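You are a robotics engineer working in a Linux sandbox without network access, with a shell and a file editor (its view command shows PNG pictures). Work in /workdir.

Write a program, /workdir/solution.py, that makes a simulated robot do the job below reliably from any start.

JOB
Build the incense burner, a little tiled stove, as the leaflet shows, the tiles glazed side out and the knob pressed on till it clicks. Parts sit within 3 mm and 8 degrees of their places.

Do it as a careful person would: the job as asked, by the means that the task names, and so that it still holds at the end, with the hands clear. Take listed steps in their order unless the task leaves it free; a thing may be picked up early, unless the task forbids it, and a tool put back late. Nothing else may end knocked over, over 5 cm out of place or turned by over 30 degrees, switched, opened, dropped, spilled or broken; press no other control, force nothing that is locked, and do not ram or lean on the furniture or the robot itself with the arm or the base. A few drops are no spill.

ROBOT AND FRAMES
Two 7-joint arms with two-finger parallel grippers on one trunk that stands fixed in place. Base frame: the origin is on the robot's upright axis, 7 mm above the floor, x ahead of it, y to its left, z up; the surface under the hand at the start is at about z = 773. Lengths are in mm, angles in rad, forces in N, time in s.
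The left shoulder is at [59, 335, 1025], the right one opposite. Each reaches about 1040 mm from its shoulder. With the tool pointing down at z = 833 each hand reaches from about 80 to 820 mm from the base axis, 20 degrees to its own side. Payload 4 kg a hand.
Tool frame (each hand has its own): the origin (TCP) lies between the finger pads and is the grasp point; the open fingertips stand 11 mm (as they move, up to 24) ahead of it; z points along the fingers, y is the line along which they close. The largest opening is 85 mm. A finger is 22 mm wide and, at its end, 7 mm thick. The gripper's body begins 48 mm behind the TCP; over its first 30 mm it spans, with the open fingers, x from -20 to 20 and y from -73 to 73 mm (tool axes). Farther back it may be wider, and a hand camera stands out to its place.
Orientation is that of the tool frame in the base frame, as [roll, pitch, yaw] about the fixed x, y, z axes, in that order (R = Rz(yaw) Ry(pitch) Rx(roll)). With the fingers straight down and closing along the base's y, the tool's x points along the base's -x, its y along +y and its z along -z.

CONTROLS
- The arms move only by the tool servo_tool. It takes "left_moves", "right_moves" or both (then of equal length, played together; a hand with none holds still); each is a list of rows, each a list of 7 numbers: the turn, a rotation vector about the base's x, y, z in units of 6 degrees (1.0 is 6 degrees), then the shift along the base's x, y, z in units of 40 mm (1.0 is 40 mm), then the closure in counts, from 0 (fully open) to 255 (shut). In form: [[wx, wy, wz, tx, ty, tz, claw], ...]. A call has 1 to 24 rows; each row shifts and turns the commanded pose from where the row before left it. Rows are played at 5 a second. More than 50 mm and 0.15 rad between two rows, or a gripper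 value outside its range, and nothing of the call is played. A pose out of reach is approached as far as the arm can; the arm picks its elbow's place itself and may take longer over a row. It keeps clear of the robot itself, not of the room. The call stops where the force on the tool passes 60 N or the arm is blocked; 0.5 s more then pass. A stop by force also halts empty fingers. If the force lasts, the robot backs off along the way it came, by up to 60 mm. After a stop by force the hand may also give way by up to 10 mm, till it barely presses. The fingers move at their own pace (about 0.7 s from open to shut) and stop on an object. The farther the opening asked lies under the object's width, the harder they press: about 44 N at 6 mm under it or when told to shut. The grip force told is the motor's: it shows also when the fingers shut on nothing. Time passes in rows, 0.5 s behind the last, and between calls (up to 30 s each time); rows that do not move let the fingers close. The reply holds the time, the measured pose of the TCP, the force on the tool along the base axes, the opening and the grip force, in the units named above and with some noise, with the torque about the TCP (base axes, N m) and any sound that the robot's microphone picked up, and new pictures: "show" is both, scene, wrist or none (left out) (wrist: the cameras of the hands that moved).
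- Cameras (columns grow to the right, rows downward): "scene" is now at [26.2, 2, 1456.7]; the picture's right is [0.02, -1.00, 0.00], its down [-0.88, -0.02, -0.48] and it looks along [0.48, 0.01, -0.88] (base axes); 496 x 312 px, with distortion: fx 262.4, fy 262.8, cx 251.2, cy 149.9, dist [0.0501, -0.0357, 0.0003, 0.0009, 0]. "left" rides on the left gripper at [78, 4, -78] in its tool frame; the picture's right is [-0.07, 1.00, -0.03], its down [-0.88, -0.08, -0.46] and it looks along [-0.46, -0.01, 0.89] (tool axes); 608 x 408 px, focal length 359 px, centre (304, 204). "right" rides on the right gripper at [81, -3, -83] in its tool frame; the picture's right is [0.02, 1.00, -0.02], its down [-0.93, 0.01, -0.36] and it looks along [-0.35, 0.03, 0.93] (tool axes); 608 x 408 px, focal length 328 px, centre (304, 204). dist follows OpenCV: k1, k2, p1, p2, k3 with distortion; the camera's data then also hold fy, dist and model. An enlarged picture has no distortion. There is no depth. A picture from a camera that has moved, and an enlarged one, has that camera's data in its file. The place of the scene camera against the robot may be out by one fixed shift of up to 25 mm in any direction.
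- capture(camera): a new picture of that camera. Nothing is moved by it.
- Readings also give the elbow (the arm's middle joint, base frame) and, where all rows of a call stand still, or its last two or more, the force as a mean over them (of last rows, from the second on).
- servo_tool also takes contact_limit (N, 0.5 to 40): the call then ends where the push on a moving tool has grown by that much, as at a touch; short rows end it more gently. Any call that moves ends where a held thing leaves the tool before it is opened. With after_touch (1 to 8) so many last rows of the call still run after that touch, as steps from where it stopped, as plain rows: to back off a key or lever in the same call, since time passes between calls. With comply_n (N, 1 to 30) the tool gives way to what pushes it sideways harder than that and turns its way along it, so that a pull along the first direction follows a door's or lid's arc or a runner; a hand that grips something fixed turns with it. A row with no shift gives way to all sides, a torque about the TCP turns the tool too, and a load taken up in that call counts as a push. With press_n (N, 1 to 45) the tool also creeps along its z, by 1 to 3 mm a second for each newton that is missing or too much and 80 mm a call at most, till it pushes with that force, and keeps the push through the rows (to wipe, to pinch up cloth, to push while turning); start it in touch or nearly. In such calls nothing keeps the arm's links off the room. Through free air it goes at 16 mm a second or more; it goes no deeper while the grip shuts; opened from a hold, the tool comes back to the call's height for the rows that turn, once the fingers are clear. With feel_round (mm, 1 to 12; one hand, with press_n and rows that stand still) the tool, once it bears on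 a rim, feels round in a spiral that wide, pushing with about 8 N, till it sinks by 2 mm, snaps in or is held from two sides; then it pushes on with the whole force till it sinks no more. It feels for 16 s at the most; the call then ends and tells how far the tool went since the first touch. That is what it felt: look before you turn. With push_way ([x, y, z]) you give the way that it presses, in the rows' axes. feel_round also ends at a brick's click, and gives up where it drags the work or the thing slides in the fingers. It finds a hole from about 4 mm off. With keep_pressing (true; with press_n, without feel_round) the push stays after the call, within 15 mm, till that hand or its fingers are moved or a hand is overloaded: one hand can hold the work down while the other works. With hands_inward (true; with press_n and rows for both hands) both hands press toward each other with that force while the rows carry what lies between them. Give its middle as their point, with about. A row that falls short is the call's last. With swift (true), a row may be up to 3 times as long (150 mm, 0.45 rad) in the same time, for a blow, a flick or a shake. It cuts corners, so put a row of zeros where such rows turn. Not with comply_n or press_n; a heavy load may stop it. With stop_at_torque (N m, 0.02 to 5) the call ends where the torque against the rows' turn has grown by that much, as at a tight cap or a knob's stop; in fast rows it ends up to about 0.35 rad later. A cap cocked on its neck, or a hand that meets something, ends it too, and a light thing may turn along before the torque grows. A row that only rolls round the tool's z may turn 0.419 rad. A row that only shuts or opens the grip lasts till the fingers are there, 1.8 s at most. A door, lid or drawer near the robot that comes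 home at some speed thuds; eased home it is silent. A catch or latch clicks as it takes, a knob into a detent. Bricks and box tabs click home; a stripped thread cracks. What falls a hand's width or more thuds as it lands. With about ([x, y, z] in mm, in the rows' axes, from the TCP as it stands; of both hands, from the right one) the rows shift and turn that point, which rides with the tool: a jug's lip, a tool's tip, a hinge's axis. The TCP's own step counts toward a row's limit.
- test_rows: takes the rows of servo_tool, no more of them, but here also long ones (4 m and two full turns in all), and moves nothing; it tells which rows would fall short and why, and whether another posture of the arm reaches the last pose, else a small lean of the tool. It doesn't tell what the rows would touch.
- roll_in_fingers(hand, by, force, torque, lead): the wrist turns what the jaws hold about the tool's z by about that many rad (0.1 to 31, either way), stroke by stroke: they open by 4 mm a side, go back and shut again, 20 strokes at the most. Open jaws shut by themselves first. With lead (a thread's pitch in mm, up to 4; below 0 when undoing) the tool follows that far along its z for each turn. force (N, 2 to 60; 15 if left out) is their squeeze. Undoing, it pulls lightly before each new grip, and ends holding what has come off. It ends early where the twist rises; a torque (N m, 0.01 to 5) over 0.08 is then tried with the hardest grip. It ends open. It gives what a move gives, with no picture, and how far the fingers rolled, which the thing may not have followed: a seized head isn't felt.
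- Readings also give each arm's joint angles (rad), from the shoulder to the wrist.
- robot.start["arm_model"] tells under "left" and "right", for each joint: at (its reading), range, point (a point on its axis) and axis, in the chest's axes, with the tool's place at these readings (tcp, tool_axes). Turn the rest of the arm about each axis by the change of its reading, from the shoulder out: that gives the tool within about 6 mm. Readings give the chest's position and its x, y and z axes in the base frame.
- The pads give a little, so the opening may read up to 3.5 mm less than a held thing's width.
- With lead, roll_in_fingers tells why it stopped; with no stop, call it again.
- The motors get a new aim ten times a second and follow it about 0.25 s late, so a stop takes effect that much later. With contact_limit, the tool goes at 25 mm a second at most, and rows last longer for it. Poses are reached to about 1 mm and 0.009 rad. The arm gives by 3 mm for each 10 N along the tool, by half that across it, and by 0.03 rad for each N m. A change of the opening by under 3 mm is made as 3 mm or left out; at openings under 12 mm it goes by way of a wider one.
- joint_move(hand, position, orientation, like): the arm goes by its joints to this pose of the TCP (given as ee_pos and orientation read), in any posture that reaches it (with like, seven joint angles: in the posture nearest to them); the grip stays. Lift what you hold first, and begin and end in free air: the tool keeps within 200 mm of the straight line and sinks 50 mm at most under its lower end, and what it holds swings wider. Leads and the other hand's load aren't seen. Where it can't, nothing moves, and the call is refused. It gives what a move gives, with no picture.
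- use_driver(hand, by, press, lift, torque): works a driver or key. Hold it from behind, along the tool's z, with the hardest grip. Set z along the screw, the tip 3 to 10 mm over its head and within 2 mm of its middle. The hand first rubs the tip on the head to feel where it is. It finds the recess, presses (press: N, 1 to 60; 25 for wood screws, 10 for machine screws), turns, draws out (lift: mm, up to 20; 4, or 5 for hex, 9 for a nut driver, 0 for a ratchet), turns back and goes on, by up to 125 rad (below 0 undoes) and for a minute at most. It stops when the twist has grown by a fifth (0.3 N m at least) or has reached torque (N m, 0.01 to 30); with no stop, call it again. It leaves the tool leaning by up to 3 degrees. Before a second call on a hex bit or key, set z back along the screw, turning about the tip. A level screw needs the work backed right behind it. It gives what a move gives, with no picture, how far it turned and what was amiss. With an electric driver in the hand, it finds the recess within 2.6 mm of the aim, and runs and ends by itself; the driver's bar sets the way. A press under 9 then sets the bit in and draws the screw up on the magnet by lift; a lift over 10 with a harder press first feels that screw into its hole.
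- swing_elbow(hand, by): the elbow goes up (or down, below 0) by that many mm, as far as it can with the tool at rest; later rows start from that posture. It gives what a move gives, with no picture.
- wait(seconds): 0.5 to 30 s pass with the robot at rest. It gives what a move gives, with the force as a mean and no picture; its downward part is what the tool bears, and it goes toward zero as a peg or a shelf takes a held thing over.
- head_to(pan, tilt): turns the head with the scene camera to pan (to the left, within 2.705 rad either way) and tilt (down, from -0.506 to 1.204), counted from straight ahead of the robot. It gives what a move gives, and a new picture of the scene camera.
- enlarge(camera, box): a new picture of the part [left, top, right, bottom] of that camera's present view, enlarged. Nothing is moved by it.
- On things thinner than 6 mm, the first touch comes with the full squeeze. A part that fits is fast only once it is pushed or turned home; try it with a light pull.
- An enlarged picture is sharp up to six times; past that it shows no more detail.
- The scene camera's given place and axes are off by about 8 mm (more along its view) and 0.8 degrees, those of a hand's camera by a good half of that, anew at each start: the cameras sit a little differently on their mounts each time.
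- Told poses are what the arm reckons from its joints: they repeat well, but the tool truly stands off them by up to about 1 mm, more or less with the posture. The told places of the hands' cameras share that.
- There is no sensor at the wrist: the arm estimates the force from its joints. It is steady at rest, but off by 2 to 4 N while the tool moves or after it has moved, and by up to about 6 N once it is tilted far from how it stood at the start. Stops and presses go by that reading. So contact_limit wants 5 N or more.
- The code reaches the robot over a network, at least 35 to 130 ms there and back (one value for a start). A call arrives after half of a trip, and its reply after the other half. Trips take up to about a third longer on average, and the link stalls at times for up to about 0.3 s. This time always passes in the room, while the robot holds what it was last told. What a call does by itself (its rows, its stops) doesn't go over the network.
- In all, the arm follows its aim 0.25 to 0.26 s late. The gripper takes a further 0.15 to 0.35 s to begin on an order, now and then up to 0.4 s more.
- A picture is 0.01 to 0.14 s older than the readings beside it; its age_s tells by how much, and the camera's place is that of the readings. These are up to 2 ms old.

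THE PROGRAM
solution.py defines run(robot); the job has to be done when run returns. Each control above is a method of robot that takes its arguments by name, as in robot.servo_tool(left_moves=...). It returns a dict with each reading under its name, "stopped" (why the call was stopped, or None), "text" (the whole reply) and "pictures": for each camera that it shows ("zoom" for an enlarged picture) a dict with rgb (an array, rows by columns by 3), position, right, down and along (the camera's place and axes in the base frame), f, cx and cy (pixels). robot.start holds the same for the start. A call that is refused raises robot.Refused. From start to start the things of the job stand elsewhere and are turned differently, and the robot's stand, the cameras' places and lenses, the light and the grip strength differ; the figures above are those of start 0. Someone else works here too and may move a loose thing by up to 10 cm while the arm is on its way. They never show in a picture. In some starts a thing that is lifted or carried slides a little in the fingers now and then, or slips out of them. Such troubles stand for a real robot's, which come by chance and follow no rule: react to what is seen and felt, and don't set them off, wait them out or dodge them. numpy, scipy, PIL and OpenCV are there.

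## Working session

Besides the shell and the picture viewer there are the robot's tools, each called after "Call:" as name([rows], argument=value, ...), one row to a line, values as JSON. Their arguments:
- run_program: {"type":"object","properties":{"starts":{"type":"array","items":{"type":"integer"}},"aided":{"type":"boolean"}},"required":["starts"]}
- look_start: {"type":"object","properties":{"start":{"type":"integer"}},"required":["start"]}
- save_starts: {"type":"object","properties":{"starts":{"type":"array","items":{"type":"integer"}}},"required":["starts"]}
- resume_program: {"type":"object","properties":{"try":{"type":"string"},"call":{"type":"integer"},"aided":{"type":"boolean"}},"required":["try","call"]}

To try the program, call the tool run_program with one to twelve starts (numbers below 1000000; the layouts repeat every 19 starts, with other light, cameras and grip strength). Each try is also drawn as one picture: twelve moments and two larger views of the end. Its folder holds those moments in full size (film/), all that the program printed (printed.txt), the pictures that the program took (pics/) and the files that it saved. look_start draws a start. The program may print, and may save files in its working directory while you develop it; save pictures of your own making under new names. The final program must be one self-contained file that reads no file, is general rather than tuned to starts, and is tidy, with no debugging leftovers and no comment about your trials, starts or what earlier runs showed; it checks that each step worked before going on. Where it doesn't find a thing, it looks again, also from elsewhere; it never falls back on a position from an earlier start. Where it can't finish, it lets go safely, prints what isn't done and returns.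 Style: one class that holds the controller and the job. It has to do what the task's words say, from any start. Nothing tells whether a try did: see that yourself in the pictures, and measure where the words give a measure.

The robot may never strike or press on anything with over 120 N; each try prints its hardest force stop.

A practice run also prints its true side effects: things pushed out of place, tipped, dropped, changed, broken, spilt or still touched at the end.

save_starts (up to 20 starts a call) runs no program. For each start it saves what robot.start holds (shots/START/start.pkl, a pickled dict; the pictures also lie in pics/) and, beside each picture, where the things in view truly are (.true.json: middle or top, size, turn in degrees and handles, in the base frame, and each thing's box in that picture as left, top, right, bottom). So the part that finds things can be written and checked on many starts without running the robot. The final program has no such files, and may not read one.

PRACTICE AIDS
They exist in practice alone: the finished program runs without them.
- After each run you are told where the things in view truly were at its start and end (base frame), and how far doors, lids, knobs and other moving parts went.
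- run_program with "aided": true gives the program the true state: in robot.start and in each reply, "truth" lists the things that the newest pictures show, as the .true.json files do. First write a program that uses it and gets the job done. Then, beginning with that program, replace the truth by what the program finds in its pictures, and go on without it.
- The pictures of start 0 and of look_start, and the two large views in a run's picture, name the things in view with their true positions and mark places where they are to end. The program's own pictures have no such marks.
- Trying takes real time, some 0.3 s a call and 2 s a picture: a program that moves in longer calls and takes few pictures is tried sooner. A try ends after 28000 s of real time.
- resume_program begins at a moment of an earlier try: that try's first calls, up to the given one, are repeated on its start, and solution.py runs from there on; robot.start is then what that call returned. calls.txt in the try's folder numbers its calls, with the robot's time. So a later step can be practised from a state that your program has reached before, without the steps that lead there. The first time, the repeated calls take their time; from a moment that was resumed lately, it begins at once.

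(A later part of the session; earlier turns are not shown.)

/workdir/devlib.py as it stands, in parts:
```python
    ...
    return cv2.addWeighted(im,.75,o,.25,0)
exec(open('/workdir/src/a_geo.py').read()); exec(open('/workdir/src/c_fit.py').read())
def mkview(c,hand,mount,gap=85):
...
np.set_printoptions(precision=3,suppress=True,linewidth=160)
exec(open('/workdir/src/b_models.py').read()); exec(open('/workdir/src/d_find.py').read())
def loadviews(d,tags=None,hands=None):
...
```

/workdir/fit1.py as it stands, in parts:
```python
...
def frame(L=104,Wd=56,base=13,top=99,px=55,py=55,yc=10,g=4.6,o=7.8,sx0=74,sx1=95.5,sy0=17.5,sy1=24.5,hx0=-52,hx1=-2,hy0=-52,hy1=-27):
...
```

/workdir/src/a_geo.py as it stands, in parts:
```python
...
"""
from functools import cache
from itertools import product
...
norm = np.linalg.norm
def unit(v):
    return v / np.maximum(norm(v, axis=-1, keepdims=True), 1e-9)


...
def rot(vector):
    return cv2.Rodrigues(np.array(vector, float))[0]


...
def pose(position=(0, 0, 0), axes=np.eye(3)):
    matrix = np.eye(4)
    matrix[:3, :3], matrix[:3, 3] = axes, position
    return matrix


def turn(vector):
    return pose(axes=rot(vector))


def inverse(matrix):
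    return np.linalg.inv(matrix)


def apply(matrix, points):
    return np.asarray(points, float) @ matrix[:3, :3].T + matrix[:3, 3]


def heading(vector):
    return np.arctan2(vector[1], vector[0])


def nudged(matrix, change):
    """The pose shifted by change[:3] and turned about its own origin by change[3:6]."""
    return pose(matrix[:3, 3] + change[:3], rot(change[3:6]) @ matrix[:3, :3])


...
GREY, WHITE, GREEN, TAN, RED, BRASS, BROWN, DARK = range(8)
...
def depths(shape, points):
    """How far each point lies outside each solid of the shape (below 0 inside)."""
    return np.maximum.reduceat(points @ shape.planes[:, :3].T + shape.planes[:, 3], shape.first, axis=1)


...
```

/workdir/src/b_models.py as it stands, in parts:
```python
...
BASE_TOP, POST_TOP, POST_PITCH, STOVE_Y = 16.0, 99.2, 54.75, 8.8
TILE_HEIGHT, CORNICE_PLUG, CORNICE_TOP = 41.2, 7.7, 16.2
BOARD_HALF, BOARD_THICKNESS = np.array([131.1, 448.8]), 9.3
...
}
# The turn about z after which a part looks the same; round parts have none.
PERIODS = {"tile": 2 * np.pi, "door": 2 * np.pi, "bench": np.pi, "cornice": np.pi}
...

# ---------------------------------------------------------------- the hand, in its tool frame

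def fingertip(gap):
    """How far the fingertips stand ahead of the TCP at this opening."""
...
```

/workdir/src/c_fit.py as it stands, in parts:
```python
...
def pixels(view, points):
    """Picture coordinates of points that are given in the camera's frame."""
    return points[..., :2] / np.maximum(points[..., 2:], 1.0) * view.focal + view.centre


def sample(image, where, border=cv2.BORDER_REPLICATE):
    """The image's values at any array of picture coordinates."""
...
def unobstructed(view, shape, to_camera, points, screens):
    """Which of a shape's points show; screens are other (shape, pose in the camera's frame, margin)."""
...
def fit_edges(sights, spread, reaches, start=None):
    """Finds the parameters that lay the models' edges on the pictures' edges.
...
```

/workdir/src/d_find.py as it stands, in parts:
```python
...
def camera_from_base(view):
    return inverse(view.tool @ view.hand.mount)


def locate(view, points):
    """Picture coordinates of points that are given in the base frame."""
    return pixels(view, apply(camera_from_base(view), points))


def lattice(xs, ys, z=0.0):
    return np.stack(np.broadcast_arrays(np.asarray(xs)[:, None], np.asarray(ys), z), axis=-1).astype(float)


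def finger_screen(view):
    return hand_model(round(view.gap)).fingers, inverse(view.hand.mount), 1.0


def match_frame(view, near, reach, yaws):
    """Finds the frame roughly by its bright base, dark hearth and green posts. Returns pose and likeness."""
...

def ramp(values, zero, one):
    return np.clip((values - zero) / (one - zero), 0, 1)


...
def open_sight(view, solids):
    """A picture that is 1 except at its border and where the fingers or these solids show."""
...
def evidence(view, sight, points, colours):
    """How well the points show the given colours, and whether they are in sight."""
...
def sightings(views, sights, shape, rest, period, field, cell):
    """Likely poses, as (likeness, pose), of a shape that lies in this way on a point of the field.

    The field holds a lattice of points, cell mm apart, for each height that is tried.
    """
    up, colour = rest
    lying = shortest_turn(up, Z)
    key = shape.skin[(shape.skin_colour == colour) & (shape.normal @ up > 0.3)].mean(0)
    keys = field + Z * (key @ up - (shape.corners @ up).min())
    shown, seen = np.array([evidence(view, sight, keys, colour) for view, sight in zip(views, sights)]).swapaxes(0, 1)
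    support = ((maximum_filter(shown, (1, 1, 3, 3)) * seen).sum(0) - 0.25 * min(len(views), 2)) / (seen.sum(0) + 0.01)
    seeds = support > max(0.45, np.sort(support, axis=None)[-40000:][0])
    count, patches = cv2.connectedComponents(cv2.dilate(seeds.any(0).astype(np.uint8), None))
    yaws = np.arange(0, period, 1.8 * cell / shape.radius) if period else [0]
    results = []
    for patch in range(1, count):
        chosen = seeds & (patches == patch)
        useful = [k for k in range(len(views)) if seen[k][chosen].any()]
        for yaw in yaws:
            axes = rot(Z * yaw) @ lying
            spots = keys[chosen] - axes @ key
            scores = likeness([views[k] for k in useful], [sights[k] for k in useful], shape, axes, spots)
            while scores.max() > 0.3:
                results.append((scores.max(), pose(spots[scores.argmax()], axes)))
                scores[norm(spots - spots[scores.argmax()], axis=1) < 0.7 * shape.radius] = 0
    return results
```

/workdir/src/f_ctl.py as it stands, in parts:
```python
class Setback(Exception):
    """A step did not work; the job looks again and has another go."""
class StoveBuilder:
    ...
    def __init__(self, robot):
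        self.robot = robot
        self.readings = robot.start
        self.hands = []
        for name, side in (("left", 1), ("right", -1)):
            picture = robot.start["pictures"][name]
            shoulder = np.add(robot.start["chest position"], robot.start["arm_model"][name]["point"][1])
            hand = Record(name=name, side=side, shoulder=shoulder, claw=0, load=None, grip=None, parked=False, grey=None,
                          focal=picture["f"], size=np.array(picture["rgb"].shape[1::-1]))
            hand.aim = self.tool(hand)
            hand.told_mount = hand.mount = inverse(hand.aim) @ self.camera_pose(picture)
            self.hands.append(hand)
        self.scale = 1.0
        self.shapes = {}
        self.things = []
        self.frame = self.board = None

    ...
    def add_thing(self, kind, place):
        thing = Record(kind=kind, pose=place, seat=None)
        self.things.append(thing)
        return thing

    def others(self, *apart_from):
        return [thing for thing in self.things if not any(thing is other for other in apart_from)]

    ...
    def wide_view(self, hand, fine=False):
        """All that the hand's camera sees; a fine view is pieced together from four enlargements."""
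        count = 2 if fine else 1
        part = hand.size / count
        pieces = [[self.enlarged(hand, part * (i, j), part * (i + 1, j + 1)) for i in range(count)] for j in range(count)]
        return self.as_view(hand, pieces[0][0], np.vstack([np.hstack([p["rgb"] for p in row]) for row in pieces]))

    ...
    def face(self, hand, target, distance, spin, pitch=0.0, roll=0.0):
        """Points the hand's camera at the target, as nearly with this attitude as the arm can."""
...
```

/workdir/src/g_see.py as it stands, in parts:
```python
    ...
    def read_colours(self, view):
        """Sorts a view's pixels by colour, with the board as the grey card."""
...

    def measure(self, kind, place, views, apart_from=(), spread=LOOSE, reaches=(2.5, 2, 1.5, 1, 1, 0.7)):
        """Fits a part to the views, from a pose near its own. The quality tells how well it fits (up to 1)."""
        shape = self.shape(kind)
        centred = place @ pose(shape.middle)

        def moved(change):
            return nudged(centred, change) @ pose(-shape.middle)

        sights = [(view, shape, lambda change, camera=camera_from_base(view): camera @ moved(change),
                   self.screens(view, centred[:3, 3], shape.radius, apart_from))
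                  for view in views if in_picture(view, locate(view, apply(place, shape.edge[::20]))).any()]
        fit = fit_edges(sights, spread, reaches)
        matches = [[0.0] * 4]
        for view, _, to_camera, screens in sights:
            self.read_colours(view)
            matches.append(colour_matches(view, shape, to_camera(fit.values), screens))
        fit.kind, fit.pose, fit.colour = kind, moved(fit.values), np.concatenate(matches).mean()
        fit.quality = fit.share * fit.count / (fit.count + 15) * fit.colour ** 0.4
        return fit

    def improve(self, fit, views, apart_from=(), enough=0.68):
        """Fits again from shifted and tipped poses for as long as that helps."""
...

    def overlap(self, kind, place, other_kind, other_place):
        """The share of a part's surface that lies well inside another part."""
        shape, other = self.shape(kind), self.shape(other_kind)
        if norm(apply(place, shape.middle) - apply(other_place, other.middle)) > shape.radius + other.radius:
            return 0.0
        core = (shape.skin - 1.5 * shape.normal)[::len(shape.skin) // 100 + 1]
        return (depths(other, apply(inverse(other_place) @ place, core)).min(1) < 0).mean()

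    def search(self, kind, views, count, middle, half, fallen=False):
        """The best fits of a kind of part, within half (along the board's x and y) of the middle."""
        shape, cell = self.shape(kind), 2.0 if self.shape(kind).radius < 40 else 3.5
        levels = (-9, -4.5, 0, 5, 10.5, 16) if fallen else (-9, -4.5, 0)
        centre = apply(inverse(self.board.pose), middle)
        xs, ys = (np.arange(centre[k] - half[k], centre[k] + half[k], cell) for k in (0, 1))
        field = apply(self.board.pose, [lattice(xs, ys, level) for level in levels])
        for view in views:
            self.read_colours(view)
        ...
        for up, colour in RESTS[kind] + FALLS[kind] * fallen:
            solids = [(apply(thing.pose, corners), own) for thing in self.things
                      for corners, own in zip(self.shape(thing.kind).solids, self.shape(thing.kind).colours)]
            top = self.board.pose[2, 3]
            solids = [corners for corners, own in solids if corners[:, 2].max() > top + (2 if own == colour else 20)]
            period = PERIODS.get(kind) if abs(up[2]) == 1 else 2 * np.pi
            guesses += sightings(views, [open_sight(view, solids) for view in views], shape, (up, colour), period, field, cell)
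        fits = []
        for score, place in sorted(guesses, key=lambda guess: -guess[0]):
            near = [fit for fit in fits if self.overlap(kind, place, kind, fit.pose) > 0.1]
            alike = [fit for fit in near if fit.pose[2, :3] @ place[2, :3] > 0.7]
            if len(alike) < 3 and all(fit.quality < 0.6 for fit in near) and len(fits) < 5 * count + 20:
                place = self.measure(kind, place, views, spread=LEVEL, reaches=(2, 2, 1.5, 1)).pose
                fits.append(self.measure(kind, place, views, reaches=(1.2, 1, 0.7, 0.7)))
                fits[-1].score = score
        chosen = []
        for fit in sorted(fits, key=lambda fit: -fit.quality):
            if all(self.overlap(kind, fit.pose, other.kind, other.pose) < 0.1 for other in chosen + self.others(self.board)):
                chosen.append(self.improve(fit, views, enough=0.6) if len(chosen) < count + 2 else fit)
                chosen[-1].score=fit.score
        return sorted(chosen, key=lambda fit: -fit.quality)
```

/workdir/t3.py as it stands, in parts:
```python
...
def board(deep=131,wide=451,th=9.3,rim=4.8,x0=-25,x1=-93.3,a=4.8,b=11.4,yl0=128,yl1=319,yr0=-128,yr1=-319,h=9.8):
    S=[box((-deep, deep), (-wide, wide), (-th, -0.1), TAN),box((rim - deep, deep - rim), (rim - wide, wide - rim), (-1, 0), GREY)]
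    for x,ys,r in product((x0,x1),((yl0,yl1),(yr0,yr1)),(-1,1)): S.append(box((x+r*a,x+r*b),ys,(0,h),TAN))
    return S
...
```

```bash
cd /workdir && python3 - <<'EOF'
s=open('/workdir/src/d_find.py').read()
s=s.replace("[-40000:]","[-15000:]")
s=s.replace('''def ramp(''','''def match_board(views, scale, near):
    """Finds the board roughly, near a point on its top, by where its grey ends."""
    inner = BOARD_HALF - 4.9
    pairs = [[(side * (inner[0] + out), y, 0) for out in (-4, 4)] for y in np.linspace(-430, 430, 14) for side in (-1, 1)]
    pairs += [[(x, end * (inner[1] + out), 0) for out in (-4, 4)] for x in np.linspace(-110, 110, 8) for end in (-1, 1)]
    field = near + lattice(np.arange(-360, 361, 2), np.arange(-700, 701, 2))
    shown, seen = np.sum([evidence(view, open_sight(view, []), field, GREY) for view in views], axis=0)
    grey = (shown / (seen + 0.01)).astype(np.float32).T
    spots = lattice(np.arange(-130, 131, 2), np.arange(-160, 161, 2)).reshape(-1, 1, 1, 3)
    best = None, -1.0
    for yaw in np.radians(np.arange(-14, 14, 0.5)):
        points = near + spots + scale * apply(turn(Z * yaw), pairs)
        step = (sample(grey, (points - field[0, 0])[..., :2] / 2) @ (1, -1)).mean(1)
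        if step.max() > best[1]:
            best = pose(near + spots[step.argmax()].ravel(), rot(Z * yaw)), step.max()
    return best


def ramp(''')
open('/workdir/src/d_find.py','w').write(s)

s=open('/workdir/src/b_models.py').read()
s=s.replace('''

# ---------------------------------------------------------------- the hand''','''SLIGHT, STEEP = (0, 0.14, 0.28, 0.42), (0.55, 0.7, 0.8, 0.9, 1.05)
# The ways to hold a part: the tool's spin, the part's width, the point between the pads,
# how far the fingertips reach past that point, the tool's pitches, and how much less it is liked.
TILE_HOLDS = [(0, 7.6, (x, 0, 34.7), 6.5, SLIGHT[:3], 0.1 * abs(x)) for x in (-4, 0, 4)]
TILE_HOLDS += [(0, 7.6, (x, 0, 33), 8, STEEP + SLIGHT[3:], 3) for x in (-13, 0, 13)]
TILE_HOLDS += [(np.pi / 2, 44.8, (0, y, 22), 0, STEEP + SLIGHT[:1], 3) for y in (-5.5, -4.5, 0, 4.5, 5.5)]
HOLDS = {"tile": TILE_HOLDS, "door": TILE_HOLDS,
         "bench": [(0, 60.6, (0, 0, 26), 9, SLIGHT, 0), (np.pi / 2, 23.2, (0, 0, 26), 7, SLIGHT, 0.8),
                   (0, 60.6, (0, 0, 24), 3, STEEP + (2.2, 2.36, 2.5), 3), (np.pi / 2, 23.2, (0, 0, 26), 7, STEEP, 3)],
         "cornice": [(k * np.pi / 8, 44.2, (0, 0, 21), 3.3, SLIGHT[:2], 0) for k in range(8)],
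         "dish": [(0, 35, (0, 0, 14), 4.2, SLIGHT, 0), (0, 35, (0, 0, 10), 2, STEEP + (2.36,), 3)],
         "cone": [(0, 13.4, (0, 0, 10), 4, SLIGHT, 0)] + [(0, 13.4, (0, 0, 10 + k / 2), k, STEEP, 3 - k / 2) for k in (0, 1, 2)],
         "dome": [(0, 55, (0, 0, 17), 8, SLIGHT, 0), (0, 55, (0, 0, 18), 7, STEEP + (1.2, 1.6), 3)],
         "knob": [(0, 15.7, (0, 0, 9), 5, SLIGHT[:2], 0)] + [(0, 15.7, (0, 0, 9.5 + k / 2), k, STEEP, 3 - k / 2) for k in (1, 2, 3)]}


def seat_list():
    """The leaflet's steps: name, kind, what it sits on, place and yaw there, and the depth of its way in."""
    half, end = POST_PITCH / 2, POST_PITCH
    bays = [("front left", -half, -half, 0), ("front right", half, -half, 0), ("right", end, 0, 1),
            ("back right", half, half, 2), ("back left", -half, half, 2), ("left", -end, 0, 3)]
    seats = [(f"{name} bench", "bench", "frame", (x, STOVE_Y, BASE_TOP - 6.4), 0, 6.4)
             for name, x in (("left", -85), ("right", 85))]
    for row, z in (("lower", BASE_TOP), ("upper", BASE_TOP + TILE_HEIGHT)):
        for name, x, y, quarters in bays:
            kind = "door" if (row, name) == ("lower", "front left") else "tile"
            seats.append((f"{row} {name} {kind}", kind, "frame", (x, STOVE_Y + y, z), quarters * np.pi / 2, POST_TOP - z))
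    return seats + [("cornice", "cornice", "frame", (0, STOVE_Y, POST_TOP - CORNICE_PLUG), 0, CORNICE_PLUG),
                    ("dish", "dish", "cornice", (0, 0, CORNICE_TOP), 0, 8.1),
                    ("cone", "cone", "dish", (0, 0, 9.6), 0, 8.0),
                    ("dome", "dome", "cornice", (0, 0, CORNICE_TOP), 0, 33.0),
                    ("knob", "knob", "dome", (0, 0, 48.5), 0, 8.5)]


# ---------------------------------------------------------------- the hand''')
open('/workdir/src/b_models.py','w').write(s)

s=open('/workdir/src/f_ctl.py').read()
s=s.replace('''        self.things = []
''','''        self.things, self.missing, self.seats = [], [], []
''')
s=s.replace("thing = Record(kind=kind, pose=place, seat=None)","thing = Record(kind=kind, pose=place, built=kind == \"frame\", misses=[])")
s=s.replace('''    def others(self, *apart_from):
''','''    def loose(self, *kinds):
        return [thing for thing in self.things if thing.kind in kinds and not thing.built]

    def middle(self, thing):
        return apply(thing.pose, self.shape(thing.kind).middle)

    def others(self, *apart_from):
''')
open('/workdir/src/f_ctl.py','w').write(s)

s=open('/workdir/src/g_see.py').read()
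s=s.replace('''spread=LOOSE, reaches=(2.5, 2, 1.5, 1, 1, 0.7)):
        """Fits a part to the views, from a pose near its own. The quality tells how well it fits (up to 1)."""''','''spread=LOOSE, reaches=(2.5, 2, 1.5, 1, 1, 0.7), axes=np.eye(3)):
        """Fits a part to the views, from a pose near its own. The quality tells how well it fits (up to 1)."""''')
s=s.replace("return nudged(centred, change) @ pose(-shape.middle)","return nudged(centred, np.r_[axes @ change[:3], axes @ change[3:]]) @ pose(-shape.middle)")
i=s.index("    def overlap("); j=s.index("    def search(")
s=s[:i]+'''    def overlaps(self, kind, place, other, margin=-1.5):
        """Whether a good share of a part's surface lies inside another thing, grown by the margin."""
        shape, other_shape = self.shape(kind), self.shape(other.kind)
        if norm(apply(place, shape.middle) - self.middle(other)) > shape.radius + other_shape.radius:
            return False
        points = (shape.skin + margin * shape.normal)[::len(shape.skin) // 100 + 1]
        return (depths(other_shape, apply(inverse(other.pose) @ place, points)).min(1) < 0).mean() > 0.1

'''+s[j:]
s=s.replace("self.overlap(kind, place, kind, fit.pose) > 0.1","self.overlaps(kind, place, fit)").replace("                fits[-1].score = score\n","").replace("for score, place in sorted","for _, place in sorted")
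i=s.index("        chosen = []")
s=s[:i]+'''        chosen = []
        for fit in sorted(fits, key=lambda fit: -fit.quality):
            taken = any(self.overlaps(kind, fit.pose, other, margin) for other in chosen for margin in (-1.5, 2.5))
            taken |= any(self.overlaps(kind, fit.pose, other, -3) for other in self.others(self.board))
            if not taken and len(chosen) < count + 2:
                chosen.append(self.improve(fit, views, enough=0.6))
        return [fit for fit in sorted(chosen, key=lambda fit: -fit.quality) if fit.quality > 0.44][:count]

    # ------------------------------------------------------------ getting to know the scene

    def spot_frame(self, hand, near):
        """Finds the frame roughly from high above, looking from other sides if need be."""
        for dx, dy, spin in ((0, 0, 0.7), (-60, 60, 1.6), (60, -60, 1.2), (-40, -150, 0.7), (0, 180, 1.2)):
            self.face(hand, near + (dx, dy, 0), 430, hand.side * spin, 0.2)
            view = self.wide_view(hand)
            place, likeness = match_frame(view, near + (dx, dy, 0), 180, np.radians(np.arange(0, 360, 5)))
            if likeness > 0.65:
                return place, view
        raise Setback("the frame is not in sight")

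    def calibrate(self):
        """Measures the frame, the kit's size and where the cameras truly sit, from views all round the frame."""
        self.things, self.board, self.scale, self.shapes = [], None, 1.0, {}
        rough, view = self.spot_frame(self.hands[1], np.array([460.0, 60.0, 785.0]))
        self.frame = self.add_thing("frame", rough)
        self.add_thing("leaflet", pose(rough[:3, 3] - 60 * X))
        views = [view]
        for hand in self.hands[::-1]:
            for distance, spin, pitch, roll in ((260, 0.3, -0.25, 0), (230, 0.8, 0.45, 0), (330, 1.57, -0.2, 0.4),
                                                (350, 1.7, 0.35, -0.2), (210, 2.9, 0.15, 0)):
                self.face(hand, self.middle(self.frame), distance, hand.side * spin, pitch, hand.side * roll)
                views.append(self.wide_view(hand))
        spread = np.array([20, 20, 20, 1e-4, 1e-4, 0.1] + [5, 5, 5, 0.01, 0.01, 0.01] * 2 + [0.03])

        def mount(hand, values):
            return nudged(hand.told_mount, values[6:12] if hand.side > 0 else values[12:18])

        def to_camera(view, values):
            return inverse(view.tool @ mount(view.hand, values)) @ nudged(rough, values) @ np.diag([1 + values[18]] * 3 + [1])

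        def misfit(shares):
            seen = [pixels(view, apply(to_camera(view, shares * spread), marks)) for view in views]
            return np.r_[shares, np.subtract(seen, matched).ravel() / 4]

        marks, yaws = [(-40, 0, BASE_TOP), (40, 0, BASE_TOP)], heading(rough[:3, 0]) + np.radians([-4, -2, 0, 2, 4])
        matched = [locate(view, apply(match_frame(view, rough[:3, 3], 35, yaws)[0], marks)) for view in views]
        start = least_squares(misfit, np.zeros(len(spread)), loss="soft_l1").x * spread
        sights = [(view, self.shape("frame"), partial(to_camera, view), [finger_screen(view, 8)]) for view in views]
        fit = fit_edges(sights, spread, (6, 5, 4, 4, 3, 3, 2, 2, 1.5, 1, 0.7, 0.7), start)
        if np.sort(fit.shares)[1] < 0.45 or abs(fit.values[18]) > 0.12:
            raise Setback("the views of the frame do not agree")
        for hand in self.hands:
            hand.mount = mount(hand, fit.values)
        self.frame.pose, self.scale, self.shapes = nudged(rough, fit.values), 1 + fit.values[18], {}
        self.board = self.add_thing("board", pose(self.frame.pose[:3, 3] - 20 * X))
        beside = apply(self.frame.pose, self.scale * lattice(np.arange(-150, 151, 6), np.arange(-105, 106, 6), 1)).reshape(-1, 3)
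        beside = beside[depths(self.shape("frame"), apply(inverse(self.frame.pose), beside)).min(1) > 15]
        beside = beside[abs(beside[:, 0] - self.board.pose[0, 3]) < 70]
        for hand in self.hands:
            tones = [sample(view.tone, locate(view, beside)) for view in views if view.hand is hand]
            hand.grey = np.median(np.vstack(tones), axis=0)

    def sweep(self):
        """Fine views of the whole board and the table around it."""
        views = []
        for hand in self.hands:
            for across, roll in ((130, -0.3), (90, 0.3), (290, 0.3), (290, -0.3), (430, 0)):
                self.face(hand, apply(self.board.pose, (-15, hand.side * across, 0)), 350, hand.side * 1.57, 0.3, hand.side * roll)
                views.append(self.wide_view(hand, fine=True))
                self.read_colours(views[-1])
        return views

    def survey(self):
        """Finds the board and the loose parts."""
        self.things, self.missing = [thing for thing in self.things if thing.kind not in KIT], []
        views = self.sweep()
        place, likeness = match_board(views, self.scale, self.frame.pose[:3, 3])
        if likeness < 0.4:
            raise Setback("the board is not in sight")
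        fits = [self.measure("board", place @ pose(Y * along), views, [self.board], LEVEL) for along in (-3, 0, 3)]
        for thing in self.loose("board", "leaflet"):
            thing.pose = max(fits, key=lambda fit: fit.share).pose
        for kind, count in KIT.items():
            fits = self.search(kind, views, count, apply(self.board.pose, 30 * X), (200, 480 if kind == "tile" else 570))
            for fit in fits:
                self.add_thing(kind, fit.pose)
            self.missing += [Record(kind=kind, near=None) for _ in range(count - len(fits))]
        self.tell_door(views)

    def tell_door(self, views):
        """Marks the tile whose glazed face shows a grey plate in these views as the fire door."""
        plate = self.scale * lattice(np.arange(-12, 13, 2), np.arange(22, 31, 2), -4.3).reshape(-1, 3)[:, (0, 2, 1)]
        for tile in self.loose("tile"):
            for view in views:
                to_camera = camera_from_base(view) @ tile.pose
                if unit(inverse(to_camera)[:3, 3])[1] < -0.2:
                    screens = self.screens(view, self.middle(tile), 30, [tile])
                    points = apply(tile.pose, plate[unobstructed(view, self.shape("tile"), to_camera, plate, screens)])
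                    greys = sample(np.dstack([view.colours[..., GREY], view.colours[..., DARK]]), locate(view, points))
                    tile.plate += greys.max(1).sum() / 255, len(greys)
        door = max(self.loose("tile"), key=lambda tile: tile.plate[0] / (tile.plate[1] + 10), default=None)
        if door and door.plate[0] > 0.6 * (door.plate[1] + 10):
            door.kind = "door"

    def seek_door(self):
        """Looks at the glazed faces, those seen least first, until the fire door shows."""
        for tile in sorted(self.loose("tile"), key=lambda tile: tile.plate[1]):
            if self.loose("door"):
                break
            hand = self.nearer_hand(self.middle(tile))
            self.face(hand, self.middle(tile), 200, hand.side * 1.57, 0.2, hand.side * 0.5 * np.sign(tile.pose[0, 1]))
            view = self.wide_view(hand, fine=True)
            self.read_colours(view)
            self.tell_door([view])

    def nearer_hand(self, point):
        return min(self.hands, key=lambda hand: norm(point - hand.shoulder) + 1000 * bool(hand.load))

    def look_around(self, hand, point, distance, fine=True):
        """Views of a place from three sides."""
        views = []
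        for spin, pitch, roll in ((1.57, 0.05, 0), (1.3, 0.5, 0.3), (1.8, 0.5, -0.3)):
            self.face(hand, point, distance, hand.side * spin, pitch, hand.side * roll)
            views.append(self.wide_view(hand, fine))
        return views

    def lose(self, thing, near):
        self.things = self.others(thing)
        self.missing.append(Record(kind=thing.kind, near=np.r_[near[:2], self.board.pose[2, 3]]))

    def find_again(self, entry):
        """Looks for a missing part where it was last seen, and then everywhere."""
        for near in (entry.near, None)[entry.near is None:]:
            if near is None:
                views, near, half = self.sweep(), apply(self.board.pose, 50 * X), (230, 590)
            else:
                views, half = self.look_around(self.nearer_hand(near), near, 300), (150, 150)
            fits = self.search(entry.kind, views, 1, near, half)
            if not fits or fits[0].quality < 0.6:
                fits += self.search(entry.kind, views, 1, near, half, fallen=True)
            if fits:
                self.add_thing(entry.kind, max(fits, key=lambda fit: fit.quality).pose)
                self.missing = [other for other in self.missing if other is not entry]
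                return
        entry.near = None

    def move_stove(self, place):
        change = place @ inverse(self.frame.pose)
        for thing in self.things:
            if thing.built:
                thing.pose = change @ thing.pose

    def find_stove(self, hand):
        """Measures anew where the stove stands."""
        views = self.look_around(hand, self.frame.pose[:3, 3], 400, fine=False)
        yaws, before = heading(self.frame.pose[:3, 0]) + np.radians(np.arange(-75, 76, 3)), self.frame.pose
        fits = []
        for start in [before] + [match_frame(view, before[:3, 3], 130, yaws)[0] for view in views]:
            self.move_stove(start)
            fits.append(self.measure("frame", start, views, [self.frame], LEVEL, (6, 5, 4, 3, 2, 2, 1, 1)))
        best = max(fits, key=lambda fit: fit.share)
        self.move_stove(best.pose if best.share > 0.4 else before)
        if best.share <= 0.4:
            raise Setback("the stove is not in sight")
'''
open('/workdir/src/g_see.py','w').write(s)
s=open('/workdir/src/d_find.py').read()
s=s.replace("def finger_screen(view):","def finger_screen(view, margin=1.0):").replace("inverse(view.hand.mount), 1.0","inverse(view.hand.mount), margin")
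open('/workdir/src/d_find.py','w').write(s)
s=open('/workdir/src/a_geo.py').read()
s=s.replace("import cache","import cache, partial")
open('/workdir/src/a_geo.py','w').write(s)
s=open('/workdir/src/b_models.py').read()
s=s.replace("# The turn about z after",'KIT = {"cornice": 1, "dome": 1, "bench": 2, "dish": 1, "tile": 12, "cone": 1, "knob": 1}\n# The turn about z after')
open('/workdir/src/b_models.py','w').write(s)
s=open('/workdir/src/f_ctl.py').read()
s=s.replace("misses=[])","misses=[], plate=np.zeros(2))")
open('/workdir/src/f_ctl.py','w').write(s)
EOF
grep -n "click\|sound\|feel\|stopped" -r runs/00[1-7]*/calls.txt runs/00[1-7]*/printed.txt | head -10; python3 -c "
import pickle; p=pickle.load(open('/workdir/runs/009_start0/start.pkl','rb')); print(list(p)); print(p['arm_model']['left']['range'],p['arm_model']['right']['range'])"
```

```text
runs/004_start0/printed.txt:3:['stopped', 'text', 'taken', 'truth', 'pictures'] ['model stove frame', 'model bench', 'model bench', 'fire door tile', 'stove tile', 'stove tile', 'stove tile', 'stove tile', 'stove tile', 'stove tile', 'stove tile', 'stove tile', 'stove tile', 'stove tile', 'stove tile', 'stove cornice']
runs/005_start0/printed.txt:73:dict_keys(['stopped', 'text', 'time_s', 'left_ee_pos', 'left_orientation', 'left_contact_force', 'left_mean force', 'left_moment', 'left_finger_gap', 'left_grip_force', 'left_joint angles', 'left_elbow', 'right_ee_pos', 'right_orientation', 'right_contact_force', 'right_mean force', 'right_moment', 'right_finger_gap', 'right_grip_force', 'right_joint angles', 'right_elbow', "left joints allow a turn about the tool's z of", 'chest position', 'chest axes', 'head pan, tilt', 'truth', 'pictures'])
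['stopped', 'text', 'time_s', 'left_ee_pos', 'left_orientation', 'left_contact_force', 'left_moment', 'left_finger_gap', 'left_grip_force', 'left_joint angles', 'left_elbow', 'right_ee_pos', 'right_orientation', 'right_contact_force', 'right_moment', 'right_finger_gap', 'right_grip_force', 'right_joint angles', 'right_elbow', 'chest position', 'chest axes', 'head pan, tilt', 'truth', 'pictures', 'arm_model']
[[-3.05433, 3.05433], [-2.19911, 2.19911], [-3.05433, 3.05433], [0.03491, 2.53073], [-3.05433, 3.05433], [-2.04204, 2.04204], [-3.05433, 3.05433]] [[-3.05433, 3.05433], [-2.19911, 2.19911], [-3.05433, 3.05433], [0.03491, 2.53073], [-3.05433, 3.05433], [-2.04204, 2.04204], [-3.05433, 3.05433]]
```

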